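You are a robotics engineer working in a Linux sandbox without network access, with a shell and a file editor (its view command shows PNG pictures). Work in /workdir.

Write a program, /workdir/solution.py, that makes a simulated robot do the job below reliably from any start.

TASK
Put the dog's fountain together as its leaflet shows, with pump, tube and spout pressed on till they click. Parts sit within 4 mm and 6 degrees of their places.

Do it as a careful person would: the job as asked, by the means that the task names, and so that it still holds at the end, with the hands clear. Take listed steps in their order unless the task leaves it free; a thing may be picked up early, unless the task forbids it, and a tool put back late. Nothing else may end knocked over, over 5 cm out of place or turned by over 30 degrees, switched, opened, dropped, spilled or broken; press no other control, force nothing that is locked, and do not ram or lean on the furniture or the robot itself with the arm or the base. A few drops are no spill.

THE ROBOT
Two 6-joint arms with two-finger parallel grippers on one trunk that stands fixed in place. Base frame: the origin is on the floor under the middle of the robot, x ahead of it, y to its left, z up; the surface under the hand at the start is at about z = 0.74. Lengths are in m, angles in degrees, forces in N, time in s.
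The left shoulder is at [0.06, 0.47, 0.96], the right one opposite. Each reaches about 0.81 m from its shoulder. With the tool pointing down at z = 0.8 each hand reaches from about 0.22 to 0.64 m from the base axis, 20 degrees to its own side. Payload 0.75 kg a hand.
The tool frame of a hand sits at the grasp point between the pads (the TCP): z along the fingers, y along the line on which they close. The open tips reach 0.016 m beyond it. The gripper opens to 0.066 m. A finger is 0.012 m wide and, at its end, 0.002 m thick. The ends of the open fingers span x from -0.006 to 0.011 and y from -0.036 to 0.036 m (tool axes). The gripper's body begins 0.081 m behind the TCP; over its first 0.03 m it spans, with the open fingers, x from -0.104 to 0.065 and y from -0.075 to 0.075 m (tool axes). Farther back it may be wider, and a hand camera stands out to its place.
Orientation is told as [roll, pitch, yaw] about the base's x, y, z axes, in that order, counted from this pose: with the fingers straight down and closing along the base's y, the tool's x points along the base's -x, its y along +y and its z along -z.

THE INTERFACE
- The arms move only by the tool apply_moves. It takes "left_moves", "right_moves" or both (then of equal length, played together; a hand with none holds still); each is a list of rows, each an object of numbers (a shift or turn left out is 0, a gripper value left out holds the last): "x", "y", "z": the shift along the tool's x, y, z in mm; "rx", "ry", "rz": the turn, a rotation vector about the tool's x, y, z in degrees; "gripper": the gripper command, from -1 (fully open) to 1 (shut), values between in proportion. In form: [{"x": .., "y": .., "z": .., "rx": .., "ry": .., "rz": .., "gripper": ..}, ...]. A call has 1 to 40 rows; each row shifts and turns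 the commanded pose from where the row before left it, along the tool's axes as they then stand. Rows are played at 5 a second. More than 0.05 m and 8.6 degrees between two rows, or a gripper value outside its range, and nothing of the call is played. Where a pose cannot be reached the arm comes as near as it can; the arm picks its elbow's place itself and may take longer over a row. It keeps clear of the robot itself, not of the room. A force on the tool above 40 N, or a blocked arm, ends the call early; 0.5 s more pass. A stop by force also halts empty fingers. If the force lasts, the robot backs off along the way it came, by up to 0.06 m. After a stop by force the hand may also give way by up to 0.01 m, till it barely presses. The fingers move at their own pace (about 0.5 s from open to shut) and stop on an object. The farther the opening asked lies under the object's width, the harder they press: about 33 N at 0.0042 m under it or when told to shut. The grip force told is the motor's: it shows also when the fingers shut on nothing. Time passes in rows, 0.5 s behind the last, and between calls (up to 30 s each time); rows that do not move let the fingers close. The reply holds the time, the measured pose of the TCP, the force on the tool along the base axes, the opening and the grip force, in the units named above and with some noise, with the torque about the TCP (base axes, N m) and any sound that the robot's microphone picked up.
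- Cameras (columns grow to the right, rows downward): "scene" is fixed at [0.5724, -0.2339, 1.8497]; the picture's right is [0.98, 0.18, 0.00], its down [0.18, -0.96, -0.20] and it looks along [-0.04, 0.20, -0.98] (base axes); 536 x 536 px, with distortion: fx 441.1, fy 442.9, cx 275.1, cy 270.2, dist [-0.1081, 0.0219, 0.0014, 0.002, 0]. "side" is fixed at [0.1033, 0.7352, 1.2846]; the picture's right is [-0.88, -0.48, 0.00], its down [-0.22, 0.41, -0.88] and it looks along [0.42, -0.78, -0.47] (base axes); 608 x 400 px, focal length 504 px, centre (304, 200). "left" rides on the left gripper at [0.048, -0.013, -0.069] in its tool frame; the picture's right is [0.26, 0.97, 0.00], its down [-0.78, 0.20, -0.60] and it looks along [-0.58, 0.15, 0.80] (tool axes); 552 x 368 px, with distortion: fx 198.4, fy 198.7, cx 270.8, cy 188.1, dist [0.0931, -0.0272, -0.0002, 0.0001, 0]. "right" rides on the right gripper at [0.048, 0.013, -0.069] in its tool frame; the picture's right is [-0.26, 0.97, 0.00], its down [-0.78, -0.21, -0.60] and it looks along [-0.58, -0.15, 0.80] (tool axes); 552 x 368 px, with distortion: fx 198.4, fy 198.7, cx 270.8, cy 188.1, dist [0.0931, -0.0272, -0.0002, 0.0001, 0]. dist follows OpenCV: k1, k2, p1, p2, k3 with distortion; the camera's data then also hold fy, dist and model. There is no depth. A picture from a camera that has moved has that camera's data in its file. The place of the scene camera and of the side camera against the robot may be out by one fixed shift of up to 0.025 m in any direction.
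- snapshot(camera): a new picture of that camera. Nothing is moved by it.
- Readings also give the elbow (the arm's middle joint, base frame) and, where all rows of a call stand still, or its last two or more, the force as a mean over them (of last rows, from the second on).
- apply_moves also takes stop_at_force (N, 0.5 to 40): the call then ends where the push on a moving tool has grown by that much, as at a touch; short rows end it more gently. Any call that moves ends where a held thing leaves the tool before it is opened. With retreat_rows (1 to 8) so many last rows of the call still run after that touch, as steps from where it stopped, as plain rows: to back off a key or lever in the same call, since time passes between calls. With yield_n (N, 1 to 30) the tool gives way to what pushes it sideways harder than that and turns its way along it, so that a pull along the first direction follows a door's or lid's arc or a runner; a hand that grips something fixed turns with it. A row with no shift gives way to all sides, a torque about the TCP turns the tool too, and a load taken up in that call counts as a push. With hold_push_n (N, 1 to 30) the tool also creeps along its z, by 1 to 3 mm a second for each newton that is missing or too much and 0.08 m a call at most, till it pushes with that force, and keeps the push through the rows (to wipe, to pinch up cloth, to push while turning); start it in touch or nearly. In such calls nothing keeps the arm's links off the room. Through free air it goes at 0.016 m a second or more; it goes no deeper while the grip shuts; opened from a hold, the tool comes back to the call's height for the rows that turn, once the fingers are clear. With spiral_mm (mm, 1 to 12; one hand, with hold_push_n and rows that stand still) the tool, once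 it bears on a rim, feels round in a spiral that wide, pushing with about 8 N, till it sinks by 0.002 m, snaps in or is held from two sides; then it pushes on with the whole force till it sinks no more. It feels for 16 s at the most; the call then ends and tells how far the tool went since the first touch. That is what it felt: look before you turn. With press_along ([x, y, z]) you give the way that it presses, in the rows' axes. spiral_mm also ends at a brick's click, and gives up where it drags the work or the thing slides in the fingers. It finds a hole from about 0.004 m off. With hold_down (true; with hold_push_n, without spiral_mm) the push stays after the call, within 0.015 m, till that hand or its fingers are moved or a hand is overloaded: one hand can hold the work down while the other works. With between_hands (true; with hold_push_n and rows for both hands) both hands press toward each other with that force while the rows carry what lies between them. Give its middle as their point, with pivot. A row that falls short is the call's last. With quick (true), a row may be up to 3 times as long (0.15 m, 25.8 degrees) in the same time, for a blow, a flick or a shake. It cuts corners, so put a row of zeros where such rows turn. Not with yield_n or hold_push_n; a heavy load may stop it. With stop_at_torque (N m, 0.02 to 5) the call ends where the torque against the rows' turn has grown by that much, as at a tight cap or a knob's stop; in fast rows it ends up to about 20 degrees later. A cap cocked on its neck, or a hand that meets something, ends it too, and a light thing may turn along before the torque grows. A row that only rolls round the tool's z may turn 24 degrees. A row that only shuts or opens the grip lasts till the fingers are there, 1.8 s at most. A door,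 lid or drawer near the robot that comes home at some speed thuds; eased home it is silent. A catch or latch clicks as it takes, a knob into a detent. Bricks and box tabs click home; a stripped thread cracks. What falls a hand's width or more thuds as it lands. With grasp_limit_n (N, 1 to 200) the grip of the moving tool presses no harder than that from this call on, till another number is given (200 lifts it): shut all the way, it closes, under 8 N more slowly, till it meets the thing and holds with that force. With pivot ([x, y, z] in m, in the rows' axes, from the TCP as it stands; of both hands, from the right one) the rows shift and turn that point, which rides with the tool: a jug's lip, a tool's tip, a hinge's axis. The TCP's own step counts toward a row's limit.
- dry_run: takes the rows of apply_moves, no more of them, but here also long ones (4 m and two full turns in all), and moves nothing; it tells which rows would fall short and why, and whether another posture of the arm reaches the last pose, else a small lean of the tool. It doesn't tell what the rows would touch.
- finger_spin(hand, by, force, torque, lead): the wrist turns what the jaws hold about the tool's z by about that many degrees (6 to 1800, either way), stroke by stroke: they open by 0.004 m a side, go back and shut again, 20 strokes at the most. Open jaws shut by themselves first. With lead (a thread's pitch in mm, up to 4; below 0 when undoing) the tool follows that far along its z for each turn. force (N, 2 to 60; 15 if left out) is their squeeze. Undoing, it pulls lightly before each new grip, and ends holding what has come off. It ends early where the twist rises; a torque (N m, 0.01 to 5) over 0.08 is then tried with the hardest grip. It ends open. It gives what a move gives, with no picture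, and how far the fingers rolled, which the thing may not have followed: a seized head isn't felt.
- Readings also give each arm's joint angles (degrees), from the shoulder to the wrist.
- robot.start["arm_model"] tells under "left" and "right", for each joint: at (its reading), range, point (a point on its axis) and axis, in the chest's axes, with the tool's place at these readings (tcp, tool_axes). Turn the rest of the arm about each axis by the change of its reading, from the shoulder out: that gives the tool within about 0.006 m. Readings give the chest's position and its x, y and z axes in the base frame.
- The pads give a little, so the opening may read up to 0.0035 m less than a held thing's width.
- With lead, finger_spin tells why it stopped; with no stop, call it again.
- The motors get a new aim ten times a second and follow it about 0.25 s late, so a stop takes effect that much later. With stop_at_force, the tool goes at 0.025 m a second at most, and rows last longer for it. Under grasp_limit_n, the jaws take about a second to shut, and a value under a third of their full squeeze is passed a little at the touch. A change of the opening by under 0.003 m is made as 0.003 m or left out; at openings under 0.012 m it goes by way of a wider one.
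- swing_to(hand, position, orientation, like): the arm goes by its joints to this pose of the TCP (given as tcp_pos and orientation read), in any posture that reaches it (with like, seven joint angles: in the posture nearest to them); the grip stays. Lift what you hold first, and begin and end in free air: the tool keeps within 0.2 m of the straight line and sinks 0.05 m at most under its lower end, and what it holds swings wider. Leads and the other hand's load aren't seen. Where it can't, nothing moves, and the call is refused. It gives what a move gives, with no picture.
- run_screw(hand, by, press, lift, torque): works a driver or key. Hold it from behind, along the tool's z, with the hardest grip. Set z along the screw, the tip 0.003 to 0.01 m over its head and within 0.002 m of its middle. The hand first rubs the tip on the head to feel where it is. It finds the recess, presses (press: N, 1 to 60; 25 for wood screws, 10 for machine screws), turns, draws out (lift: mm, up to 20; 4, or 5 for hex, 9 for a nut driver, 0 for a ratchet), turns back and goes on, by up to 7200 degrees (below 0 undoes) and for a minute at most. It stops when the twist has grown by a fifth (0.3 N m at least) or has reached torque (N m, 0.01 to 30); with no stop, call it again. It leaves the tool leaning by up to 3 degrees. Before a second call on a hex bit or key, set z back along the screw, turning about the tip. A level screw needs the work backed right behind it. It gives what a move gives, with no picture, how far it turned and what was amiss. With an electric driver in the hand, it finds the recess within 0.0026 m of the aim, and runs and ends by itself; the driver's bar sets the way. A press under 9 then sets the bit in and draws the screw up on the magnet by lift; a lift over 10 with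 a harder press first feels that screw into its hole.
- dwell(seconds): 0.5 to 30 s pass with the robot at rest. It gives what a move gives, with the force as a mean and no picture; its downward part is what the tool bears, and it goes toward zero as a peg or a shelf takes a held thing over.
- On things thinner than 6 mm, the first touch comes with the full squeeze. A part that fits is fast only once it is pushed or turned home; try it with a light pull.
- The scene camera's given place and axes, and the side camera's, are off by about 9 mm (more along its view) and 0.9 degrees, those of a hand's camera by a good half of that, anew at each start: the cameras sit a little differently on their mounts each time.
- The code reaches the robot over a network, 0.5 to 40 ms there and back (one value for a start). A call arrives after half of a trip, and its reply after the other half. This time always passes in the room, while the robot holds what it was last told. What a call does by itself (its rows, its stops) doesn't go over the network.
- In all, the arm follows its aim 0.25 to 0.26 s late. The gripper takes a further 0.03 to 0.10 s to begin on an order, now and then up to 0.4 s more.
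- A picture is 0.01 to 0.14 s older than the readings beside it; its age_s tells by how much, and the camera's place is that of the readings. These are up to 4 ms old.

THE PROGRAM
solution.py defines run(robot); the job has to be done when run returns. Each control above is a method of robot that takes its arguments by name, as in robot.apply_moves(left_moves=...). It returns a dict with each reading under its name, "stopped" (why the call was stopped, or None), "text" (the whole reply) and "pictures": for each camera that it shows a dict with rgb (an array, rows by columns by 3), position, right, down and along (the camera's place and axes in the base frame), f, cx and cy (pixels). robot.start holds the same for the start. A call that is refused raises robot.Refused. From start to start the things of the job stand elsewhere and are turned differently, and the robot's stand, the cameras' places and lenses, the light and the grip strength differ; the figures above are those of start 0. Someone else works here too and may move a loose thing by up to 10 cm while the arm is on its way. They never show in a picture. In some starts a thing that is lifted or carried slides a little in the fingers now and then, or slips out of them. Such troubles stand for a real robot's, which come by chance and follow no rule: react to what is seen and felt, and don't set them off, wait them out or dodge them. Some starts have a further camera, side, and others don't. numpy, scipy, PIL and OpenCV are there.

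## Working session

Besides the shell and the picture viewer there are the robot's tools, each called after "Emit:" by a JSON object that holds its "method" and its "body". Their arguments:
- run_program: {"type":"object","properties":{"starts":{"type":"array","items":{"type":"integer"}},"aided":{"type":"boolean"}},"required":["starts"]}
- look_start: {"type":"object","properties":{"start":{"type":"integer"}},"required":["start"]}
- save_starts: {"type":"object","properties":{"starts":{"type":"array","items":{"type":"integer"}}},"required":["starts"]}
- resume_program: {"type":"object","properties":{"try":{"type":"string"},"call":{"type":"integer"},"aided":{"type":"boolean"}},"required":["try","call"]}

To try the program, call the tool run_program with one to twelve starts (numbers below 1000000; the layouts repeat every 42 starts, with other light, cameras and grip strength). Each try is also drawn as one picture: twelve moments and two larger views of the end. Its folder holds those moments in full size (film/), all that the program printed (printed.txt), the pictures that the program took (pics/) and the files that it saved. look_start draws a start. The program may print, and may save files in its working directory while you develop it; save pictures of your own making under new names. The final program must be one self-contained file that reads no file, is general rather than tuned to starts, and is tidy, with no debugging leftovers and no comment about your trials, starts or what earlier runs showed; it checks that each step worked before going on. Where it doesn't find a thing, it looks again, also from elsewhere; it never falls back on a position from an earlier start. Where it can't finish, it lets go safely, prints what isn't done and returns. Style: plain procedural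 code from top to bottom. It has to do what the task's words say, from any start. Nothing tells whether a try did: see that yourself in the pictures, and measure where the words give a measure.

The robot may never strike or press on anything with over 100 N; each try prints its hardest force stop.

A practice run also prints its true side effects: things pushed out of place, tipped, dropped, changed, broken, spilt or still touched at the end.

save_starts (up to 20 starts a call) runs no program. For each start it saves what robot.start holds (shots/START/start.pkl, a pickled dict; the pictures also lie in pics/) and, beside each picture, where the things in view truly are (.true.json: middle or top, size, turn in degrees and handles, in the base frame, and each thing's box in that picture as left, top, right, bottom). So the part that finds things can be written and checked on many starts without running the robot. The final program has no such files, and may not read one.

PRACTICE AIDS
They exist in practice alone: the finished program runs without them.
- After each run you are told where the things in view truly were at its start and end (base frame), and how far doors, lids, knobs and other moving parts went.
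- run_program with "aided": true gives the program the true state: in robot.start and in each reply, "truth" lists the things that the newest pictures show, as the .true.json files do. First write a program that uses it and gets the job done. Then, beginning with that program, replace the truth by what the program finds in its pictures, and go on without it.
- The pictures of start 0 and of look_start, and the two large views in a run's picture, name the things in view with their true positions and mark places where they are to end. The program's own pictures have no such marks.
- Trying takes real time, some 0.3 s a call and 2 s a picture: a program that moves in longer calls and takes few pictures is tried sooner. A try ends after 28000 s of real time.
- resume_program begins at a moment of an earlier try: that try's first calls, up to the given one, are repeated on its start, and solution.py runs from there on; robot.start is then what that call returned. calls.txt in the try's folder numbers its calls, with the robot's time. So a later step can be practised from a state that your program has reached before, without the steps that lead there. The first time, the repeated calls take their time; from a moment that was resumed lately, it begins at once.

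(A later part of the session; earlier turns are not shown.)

View /workdir/runs/077_start421/film.png

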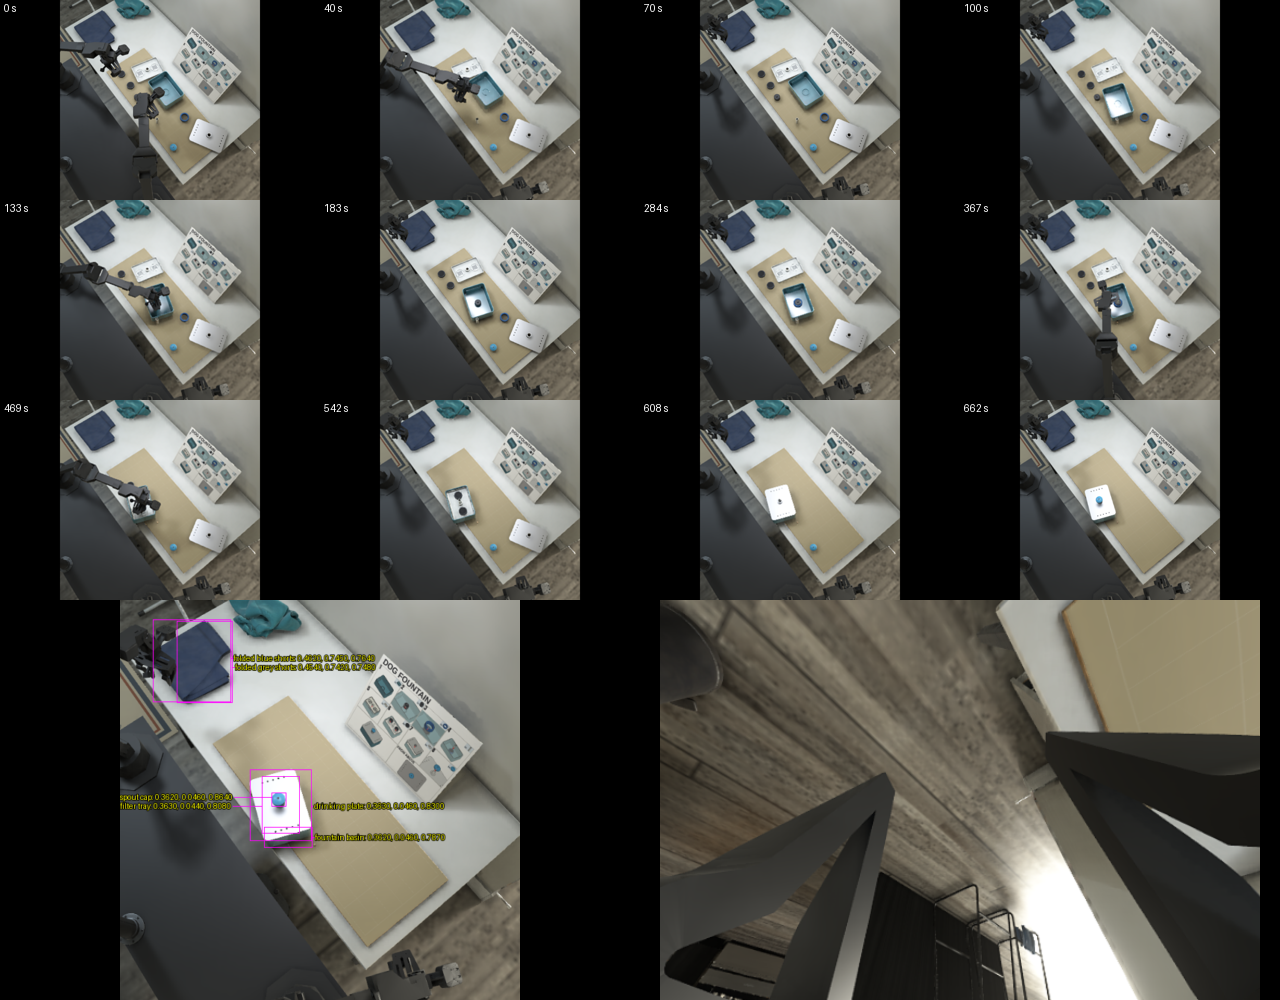

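View /workdir/runs/077_start429/film.png

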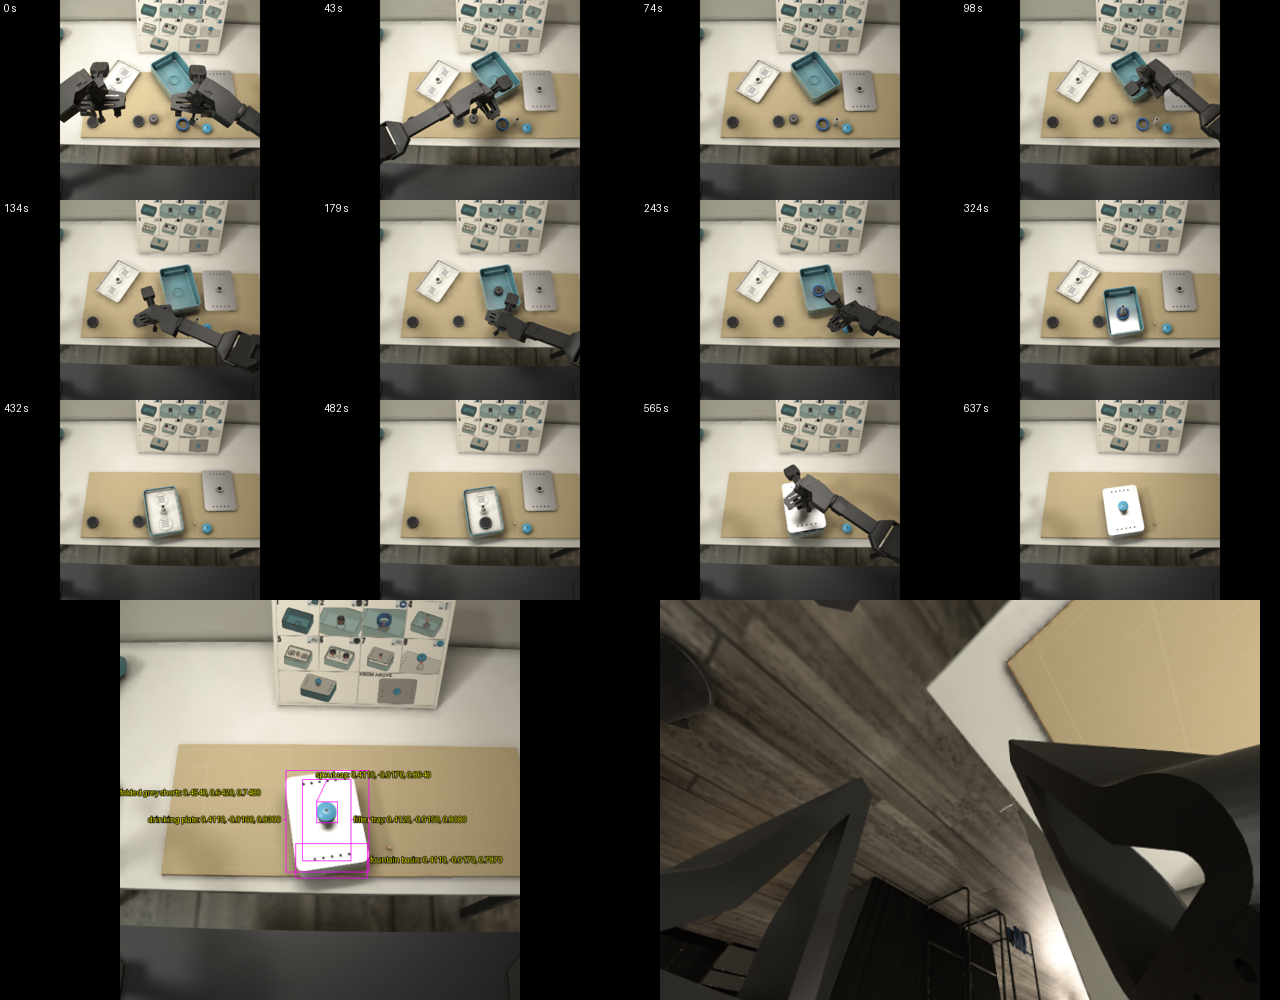

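Emit:
{"method": "run_program", "body": {"starts": [438,439,441,443,444,445,446,448,449,450,451,454]}}

```text
start 438: the program ran to its end; ended at 650 s after 537 calls; force stops 0; side effects: none; picture: runs/078_start438/film.png
truly, at the start (base frame, m): fountain basin middle [0.533, -0.016, 0.787], turned -84.0 degrees; foam ring middle [0.34, -0.065, 0.761], turned 25.0 degrees; filter tray middle [0.56, 0.281, 0.762], turned 142.0 degrees; carbon filter middle [0.35, 0.337, 0.757], turned -106.0 degrees; carbon filter middle [0.359, 0.152, 0.757], turned -175.0 degrees; drinking plate middle [0.588, -0.309, 0.762], turned 10.0 degrees; water pump middle [0.405, 0.234, 0.77], turned -5.0 degrees; riser tube middle [0.389, -0.146, 0.788], turned -88.0 degrees; spout cap middle [0.353, -0.349, 0.763], turned 116.0 degrees; beige work board middle [0.487, -0.058, 0.749], turned -88.0 degrees
truly, at the end (base frame, m): fountain basin middle [0.418, 0.018, 0.787], turned -67.0 degrees; foam ring middle [0.42, 0.018, 0.772], turned 17.0 degrees; filter tray middle [0.42, 0.017, 0.808], turned 113.0 degrees; carbon filter middle [0.398, 0.068, 0.807], turned -147.0 degrees; carbon filter middle [0.442, -0.035, 0.807], turned -172.0 degrees; drinking plate middle [0.42, 0.018, 0.83], turned 112.0 degrees; water pump middle [0.418, 0.018, 0.776], turned -31.0 degrees; riser tube middle [0.418, 0.018, 0.824], turned -73.0 degrees; spout cap middle [0.418, 0.018, 0.864], turned 149.0 degrees; folded blue shorts middle [0.462, 0.695, 0.764], turned -89.0 degrees; folded grey shorts middle [0.454, 0.692, 0.748], turned -91.0 degrees
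The fountain is put together.

start 439: the program ran to its end; ended at 702 s after 586 calls; force stops 0; side effects: none; picture: runs/078_start439/film.png
truly, at the start (base frame, m): fountain basin middle [0.531, -0.061, 0.787], turned 86.0 degrees; foam ring middle [0.331, -0.042, 0.761], turned -49.0 degrees; filter tray middle [0.556, 0.315, 0.762], turned -159.0 degrees; carbon filter middle [0.349, 0.303, 0.757], turned -148.0 degrees; carbon filter middle [0.36, 0.15, 0.757], turned 26.0 degrees; drinking plate middle [0.541, -0.315, 0.762], turned 151.0 degrees; water pump middle [0.595, 0.15, 0.77], turned 71.0 degrees; riser tube middle [0.362, -0.113, 0.788], turned -92.0 degrees; spout cap middle [0.364, 0.043, 0.763], turned -22.0 degrees; beige work board middle [0.466, -0.032, 0.749], turned -92.0 degrees
truly, at the end (base frame, m): fountain basin middle [0.481, 0.015, 0.787], turned 70.0 degrees; foam ring middle [0.481, 0.014, 0.772], turned -87.0 degrees; filter tray middle [0.481, 0.016, 0.808], turned 70.0 degrees; carbon filter middle [0.5, 0.07, 0.807], turned -179.0 degrees; carbon filter middle [0.46, -0.036, 0.807], turned 17.0 degrees; drinking plate middle [0.482, 0.016, 0.83], turned -110.0 degrees; water pump middle [0.481, 0.015, 0.776], turned 101.0 degrees; riser tube middle [0.481, 0.015, 0.824], turned -120.0 degrees; spout cap middle [0.481, 0.015, 0.864], turned -25.0 degrees; folded grey shorts middle [0.404, 0.742, 0.748], turned -91.0 degrees
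The fountain is put together.

start 441: the program ran to its end; ended at 598 s after 482 calls; force stops 0; side effects: none; picture: runs/078_start441/film.png
truly, at the start (base frame, m): fountain basin middle [0.59, -0.081, 0.787], turned -69.0 degrees; foam ring middle [0.341, -0.078, 0.761], turned -137.0 degrees; filter tray middle [0.56, 0.305, 0.762], turned -99.0 degrees; carbon filter middle [0.597, 0.153, 0.757], turned -84.0 degrees; carbon filter middle [0.504, 0.11, 0.757], turned -67.0 degrees; drinking plate middle [0.576, -0.383, 0.762], turned -25.0 degrees; water pump middle [0.422, 0.046, 0.77], turned 122.0 degrees; riser tube middle [0.388, -0.147, 0.788], turned -93.0 degrees; spout cap middle [0.338, -0.254, 0.763], turned -174.0 degrees; beige work board middle [0.493, -0.067, 0.749], turned -93.0 degrees
truly, at the end (base frame, m): fountain basin middle [0.379, 0.029, 0.787], turned -59.0 degrees; foam ring middle [0.378, 0.029, 0.772], turned -149.0 degrees; filter tray middle [0.38, 0.028, 0.808], turned -59.0 degrees; carbon filter middle [0.351, 0.076, 0.807], turned -104.0 degrees; carbon filter middle [0.41, -0.02, 0.807], turned -80.0 degrees; drinking plate middle [0.38, 0.029, 0.83], turned -59.0 degrees; water pump middle [0.379, 0.029, 0.776], turned -174.0 degrees; riser tube middle [0.379, 0.029, 0.824], turned -88.0 degrees; spout cap middle [0.379, 0.029, 0.864], turned -158.0 degrees; folded blue shorts middle [0.462, 0.645, 0.764], turned -89.0 degrees; folded grey shorts middle [0.454, 0.642, 0.748], turned -91.0 degrees
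Trouble: the cap is not where it was.
The fountain is put together.

start 443: the program ran to its end; ended at 631 s after 510 calls; force stops 0; side effects: none; picture: runs/078_start443/film.png
truly, at the start (base frame, m): fountain basin middle [0.608, 0.043, 0.787], turned -100.0 degrees; foam ring middle [0.364, 0.077, 0.761], turned -10.0 degrees; filter tray middle [0.584, 0.279, 0.762], turned 20.0 degrees; carbon filter middle [0.373, 0.405, 0.757], turned 96.0 degrees; carbon filter middle [0.391, 0.252, 0.757], turned 74.0 degrees; drinking plate middle [0.486, -0.226, 0.762], turned 51.0 degrees; water pump middle [0.359, 0.162, 0.77], turned -1.0 degrees; riser tube middle [0.365, -0.053, 0.788], turned -89.0 degrees; spout cap middle [0.316, -0.21, 0.763], turned -45.0 degrees; beige work board middle [0.464, 0.033, 0.749], turned -89.0 degrees
truly, at the end (base frame, m): fountain basin middle [0.339, 0.087, 0.787], turned -82.0 degrees; foam ring middle [0.34, 0.086, 0.772], turned 10.0 degrees; filter tray middle [0.34, 0.086, 0.808], turned -82.0 degrees; carbon filter middle [0.333, 0.141, 0.807], turned 61.0 degrees; carbon filter middle [0.348, 0.03, 0.807], turned 94.0 degrees; drinking plate middle [0.34, 0.087, 0.83], turned 98.0 degrees; water pump middle [0.339, 0.087, 0.776], turned 18.0 degrees; riser tube middle [0.339, 0.087, 0.824], turned -65.0 degrees; spout cap middle [0.339, 0.087, 0.864], turned -49.0 degrees; folded blue shorts middle [0.462, 0.745, 0.764], turned -89.0 degrees; folded grey shorts middle [0.454, 0.742, 0.748], turned -91.0 degrees
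Trouble: the first filter is not where it was.
The fountain is put together.

start 444: the program ran to its end; ended at 708 s after 562 calls; force stops 0; side effects: none; picture: runs/078_start444/film.png
truly, at the start (base frame, m): fountain basin middle [0.526, 0.001, 0.787], turned -92.0 degrees; foam ring middle [0.312, -0.136, 0.761], turned 180.0 degrees; filter tray middle [0.619, 0.269, 0.762], turned -106.0 degrees; carbon filter middle [0.409, 0.29, 0.757], turned -78.0 degrees; carbon filter middle [0.403, 0.192, 0.757], turned -62.0 degrees; drinking plate middle [0.575, -0.316, 0.762], turned -41.0 degrees; water pump middle [0.406, 0.106, 0.77], turned 153.0 degrees; riser tube middle [0.378, -0.078, 0.788], turned -92.0 degrees; spout cap middle [0.408, -0.208, 0.763], turned -179.0 degrees; beige work board middle [0.481, 0.003, 0.749], turned -92.0 degrees
truly, at the end (base frame, m): fountain basin middle [0.385, 0.042, 0.787], turned -41.0 degrees; foam ring middle [0.384, 0.041, 0.772], turned -171.0 degrees; filter tray middle [0.386, 0.042, 0.808], turned 139.0 degrees; carbon filter middle [0.344, 0.08, 0.807], turned -148.0 degrees; carbon filter middle [0.429, 0.005, 0.807], turned -52.0 degrees; drinking plate middle [0.386, 0.042, 0.83], turned -41.0 degrees; water pump middle [0.385, 0.042, 0.776], turned -31.0 degrees; riser tube middle [0.385, 0.042, 0.824], turned -12.0 degrees; spout cap middle [0.385, 0.042, 0.864], turned -160.0 degrees; folded blue shorts middle [0.462, 0.745, 0.764], turned -89.0 degrees; folded grey shorts middle [0.454, 0.742, 0.748], turned -91.0 degrees
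The fountain is put together.

start 445: the program ran to its end; ended at 609 s after 496 calls; force stops 0; side effects: none; picture: runs/078_start445/film.png
truly, at the start (base frame, m): fountain basin middle [0.604, -0.083, 0.787], turned 172.0 degrees; foam ring middle [0.379, -0.078, 0.761], turned -100.0 degrees; filter tray middle [0.569, 0.296, 0.762], turned -147.0 degrees; carbon filter middle [0.378, 0.347, 0.757], turned -15.0 degrees; carbon filter middle [0.523, 0.083, 0.757], turned -136.0 degrees; drinking plate middle [0.581, -0.364, 0.762], turned 154.0 degrees; water pump middle [0.407, 0.111, 0.77], turned -82.0 degrees; riser tube middle [0.377, -0.14, 0.788], turned -88.0 degrees; spout cap middle [0.354, -0.327, 0.763], turned -178.0 degrees; beige work board middle [0.474, -0.051, 0.749], turned -88.0 degrees
truly, at the end (base frame, m): fountain basin middle [0.364, 0.039, 0.787], turned 131.0 degrees; foam ring middle [0.363, 0.038, 0.772], turned -141.0 degrees; filter tray middle [0.364, 0.038, 0.808], turned 131.0 degrees; carbon filter middle [0.327, 0.08, 0.807], turned -55.0 degrees; carbon filter middle [0.4, -0.004, 0.807], turned -135.0 degrees; drinking plate middle [0.364, 0.038, 0.83], turned 131.0 degrees; water pump middle [0.364, 0.039, 0.776], turned 166.0 degrees; riser tube middle [0.364, 0.039, 0.824], turned -145.0 degrees; spout cap middle [0.364, 0.039, 0.864], turned -137.0 degrees; folded blue shorts middle [0.462, 0.695, 0.764], turned -89.0 degrees; folded grey shorts middle [0.454, 0.692, 0.748], turned -91.0 degrees
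The fountain is put together.

start 446: the program ran to its end; ended at 648 s after 523 calls; force stops 0; side effects: none; picture: runs/078_start446/film.png
truly, at the start (base frame, m): fountain basin middle [0.547, -0.051, 0.787], turned 1.0 degrees; foam ring middle [0.391, 0.027, 0.761], turned 75.0 degrees; filter tray middle [0.567, 0.271, 0.762], turned -27.0 degrees; carbon filter middle [0.385, 0.318, 0.757], turned -68.0 degrees; carbon filter middle [0.494, 0.125, 0.757], turned -95.0 degrees; drinking plate middle [0.588, -0.293, 0.762], turned -43.0 degrees; water pump middle [0.411, 0.111, 0.77], turned -34.0 degrees; riser tube middle [0.382, -0.117, 0.788], turned -90.0 degrees; spout cap middle [0.346, -0.182, 0.763], turned -59.0 degrees; beige work board middle [0.483, -0.033, 0.749], turned -90.0 degrees
truly, at the end (base frame, m): fountain basin middle [0.353, -0.004, 0.787], turned -2.0 degrees; foam ring middle [0.354, -0.003, 0.772], turned 13.0 degrees; filter tray middle [0.354, -0.004, 0.808], turned -4.0 degrees; carbon filter middle [0.298, -0.001, 0.807], turned -170.0 degrees; carbon filter middle [0.41, -0.008, 0.807], turned -107.0 degrees; drinking plate middle [0.354, -0.002, 0.83], turned -2.0 degrees; water pump middle [0.353, -0.004, 0.776], turned -6.0 degrees; riser tube middle [0.353, -0.004, 0.824], turned -83.0 degrees; spout cap middle [0.353, -0.004, 0.864], turned -48.0 degrees; folded blue shorts middle [0.462, 0.695, 0.764], turned -89.0 degrees; folded grey shorts middle [0.454, 0.692, 0.748], turned -91.0 degrees
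The fountain is put together.

start 448: the program ran to its end; ended at 627 s after 508 calls; force stops 0; side effects: none; picture: runs/078_start448/film.png
truly, at the start (base frame, m): fountain basin middle [0.559, -0.016, 0.787], turned -3.0 degrees; foam ring middle [0.344, -0.281, 0.761], turned 35.0 degrees; filter tray middle [0.566, 0.3, 0.762], turned 96.0 degrees; carbon filter middle [0.377, 0.323, 0.757], turned -14.0 degrees; carbon filter middle [0.364, 0.14, 0.757], turned 163.0 degrees; drinking plate middle [0.593, -0.266, 0.762], turned 16.0 degrees; water pump middle [0.396, 0.061, 0.77], turned -40.0 degrees; riser tube middle [0.379, -0.132, 0.788], turned -90.0 degrees; spout cap middle [0.404, -0.191, 0.763], turned 54.0 degrees; beige work board middle [0.479, -0.046, 0.749], turned -90.0 degrees
truly, at the end (base frame, m): fountain basin middle [0.345, -0.005, 0.787], turned -10.0 degrees; foam ring middle [0.345, -0.006, 0.772], turned 63.0 degrees; filter tray middle [0.345, -0.007, 0.808], turned -11.0 degrees; carbon filter middle [0.291, 0.003, 0.807], turned -55.0 degrees; carbon filter middle [0.4, -0.017, 0.807], turned 163.0 degrees; drinking plate middle [0.345, -0.005, 0.83], turned -10.0 degrees; water pump middle [0.345, -0.005, 0.776], turned -9.0 degrees; riser tube middle [0.345, -0.005, 0.824], turned -92.0 degrees; spout cap middle [0.345, -0.005, 0.864], turned 75.0 degrees; folded blue shorts middle [0.462, 0.645, 0.764], turned -89.0 degrees; folded grey shorts middle [0.454, 0.642, 0.748], turned -91.0 degrees
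Trouble: the left arm stopped in row 5 (left hand): the held thing left the tool; the commanded pose is now the measured one.
The fountain is put together.

start 449: the program ran to its end; ended at 554 s after 447 calls; force stops 0; side effects: none; picture: runs/078_start449/film.png
truly, at the start (base frame, m): fountain basin middle [0.525, -0.06, 0.787], turned -166.0 degrees; foam ring middle [0.307, -0.044, 0.761], turned -93.0 degrees; filter tray middle [0.552, 0.206, 0.762], turned -141.0 degrees; carbon filter middle [0.375, 0.284, 0.757], turned -94.0 degrees; carbon filter middle [0.367, 0.184, 0.757], turned -94.0 degrees; drinking plate middle [0.526, -0.279, 0.762], turned -169.0 degrees; water pump middle [0.363, 0.089, 0.77], turned -115.0 degrees; riser tube middle [0.346, -0.11, 0.788], turned -94.0 degrees; spout cap middle [0.314, -0.182, 0.763], turned 47.0 degrees; beige work board middle [0.452, -0.033, 0.749], turned -94.0 degrees
truly, at the end (base frame, m): fountain basin middle [0.412, 0.02, 0.787], turned -139.0 degrees; foam ring middle [0.412, 0.019, 0.772], turned -89.0 degrees; filter tray middle [0.413, 0.019, 0.808], turned -139.0 degrees; carbon filter middle [0.371, -0.018, 0.807], turned -73.0 degrees; carbon filter middle [0.456, 0.054, 0.807], turned -133.0 degrees; drinking plate middle [0.413, 0.02, 0.83], turned -140.0 degrees; water pump middle [0.412, 0.02, 0.776], turned -125.0 degrees; riser tube middle [0.412, 0.02, 0.824], turned -77.0 degrees; spout cap middle [0.412, 0.02, 0.864], turned 47.0 degrees; folded blue shorts middle [0.412, 0.695, 0.764], turned -89.0 degrees; folded grey shorts middle [0.404, 0.692, 0.748], turned -91.0 degrees
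The fountain is put together.

start 450: the program ran to its end; ended at 703 s after 595 calls; force stops 0; side effects: none; picture: runs/078_start450/film.png
truly, at the start (base frame, m): fountain basin middle [0.597, 0.166, 0.787], turned -180.0 degrees; foam ring middle [0.302, 0.022, 0.761], turned 71.0 degrees; filter tray middle [0.584, 0.346, 0.762], turned 171.0 degrees; carbon filter middle [0.537, 0.523, 0.757], turned 33.0 degrees; carbon filter middle [0.364, 0.321, 0.757], turned -13.0 degrees; drinking plate middle [0.601, -0.1, 0.762], turned -106.0 degrees; water pump middle [0.357, 0.251, 0.77], turned -89.0 degrees; riser tube middle [0.361, 0.077, 0.788], turned -89.0 degrees; spout cap middle [0.307, -0.074, 0.763], turned -95.0 degrees; beige work board middle [0.459, 0.164, 0.749], turned -89.0 degrees
truly, at the end (base frame, m): fountain basin middle [0.556, 0.153, 0.787], turned -174.0 degrees; foam ring middle [0.557, 0.153, 0.772], turned 68.0 degrees; filter tray middle [0.558, 0.152, 0.808], turned -174.0 degrees; carbon filter middle [0.503, 0.146, 0.807], turned -19.0 degrees; carbon filter middle [0.614, 0.158, 0.807], turned -7.0 degrees; drinking plate middle [0.558, 0.152, 0.83], turned 7.0 degrees; water pump middle [0.556, 0.153, 0.776], turned -81.0 degrees; riser tube middle [0.556, 0.153, 0.824], turned -56.0 degrees; spout cap middle [0.556, 0.153, 0.864], turned -61.0 degrees; folded blue shorts middle [0.462, 0.845, 0.764], turned -89.0 degrees; folded grey shorts middle [0.454, 0.842, 0.748], turned -91.0 degrees
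Trouble: the pump is not where it was.
The fountain is put together.

start 451: the program ran to its end; ended at 747 s after 601 calls; force stops 0; side effects: none; picture: runs/078_start451/film.png
truly, at the start (base frame, m): fountain basin middle [0.541, -0.056, 0.787], turned 160.0 degrees; foam ring middle [0.323, -0.044, 0.761], turned 147.0 degrees; filter tray middle [0.502, 0.298, 0.762], turned -127.0 degrees; carbon filter middle [0.322, 0.349, 0.757], turned -6.0 degrees; carbon filter middle [0.34, 0.175, 0.757], turned 7.0 degrees; drinking plate middle [0.545, -0.362, 0.762], turned 177.0 degrees; water pump middle [0.421, 0.09, 0.77], turned 20.0 degrees; riser tube middle [0.309, -0.144, 0.788], turned -91.0 degrees; spout cap middle [0.261, -0.336, 0.763], turned 120.0 degrees; beige work board middle [0.41, -0.06, 0.749], turned -91.0 degrees
truly, at the end (base frame, m): fountain basin middle [0.361, 0.027, 0.787], turned 165.0 degrees; foam ring middle [0.361, 0.026, 0.772], turned 149.0 degrees; filter tray middle [0.362, 0.025, 0.808], turned 165.0 degrees; carbon filter middle [0.417, 0.011, 0.807], turned -48.0 degrees; carbon filter middle [0.308, 0.039, 0.807], turned 13.0 degrees; drinking plate middle [0.362, 0.028, 0.83], turned 166.0 degrees; water pump middle [0.361, 0.027, 0.776], turned -18.0 degrees; riser tube middle [0.361, 0.027, 0.824], turned -107.0 degrees; spout cap middle [0.361, 0.027, 0.864], turned 27.0 degrees; folded blue shorts middle [0.412, 0.695, 0.764], turned -89.0 degrees; folded grey shorts middle [0.404, 0.692, 0.748], turned -91.0 degrees
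Trouble: the pump is not where it was.
Trouble: the right arm stopped in row 5 (right hand): the held thing left the tool; the commanded pose is now the measured one.
The fountain is put together.

start 454: the program ran to its end; ended at 609 s after 499 calls; force stops 0; side effects: none; picture: runs/078_start454/film.png
truly, at the start (base frame, m): fountain basin middle [0.581, -0.176, 0.787], turned -66.0 degrees; foam ring middle [0.362, -0.044, 0.761], turned 163.0 degrees; filter tray middle [0.592, 0.254, 0.762], turned 65.0 degrees; carbon filter middle [0.453, 0.318, 0.757], turned 86.0 degrees; carbon filter middle [0.405, 0.234, 0.757], turned -68.0 degrees; drinking plate middle [0.531, -0.429, 0.762], turned -162.0 degrees; water pump middle [0.422, 0.058, 0.77], turned 7.0 degrees; riser tube middle [0.391, -0.143, 0.788], turned -96.0 degrees; spout cap middle [0.333, -0.186, 0.763], turned -96.0 degrees; beige work board middle [0.5, -0.069, 0.749], turned -96.0 degrees
truly, at the end (base frame, m): fountain basin middle [0.402, 0.005, 0.787], turned -81.0 degrees; foam ring middle [0.403, 0.005, 0.772], turned 106.0 degrees; filter tray middle [0.403, 0.004, 0.808], turned 98.0 degrees; carbon filter middle [0.396, 0.059, 0.807], turned 71.0 degrees; carbon filter middle [0.412, -0.052, 0.807], turned -89.0 degrees; drinking plate middle [0.403, 0.006, 0.83], turned -82.0 degrees; water pump middle [0.402, 0.005, 0.776], turned 38.0 degrees; riser tube middle [0.402, 0.005, 0.824], turned -138.0 degrees; spout cap middle [0.402, 0.005, 0.864], turned -86.0 degrees; folded blue shorts middle [0.462, 0.645, 0.764], turned -89.0 degrees; folded grey shorts middle [0.454, 0.642, 0.748], turned -91.0 degrees
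truly, parts that move: laundry light switch turns from -7 (shut) to 7 (open) degrees: 7 at the start, 7 to 7 on the way, 7 at the end
Trouble: the tray is not where it was.
The fountain is put together.
```

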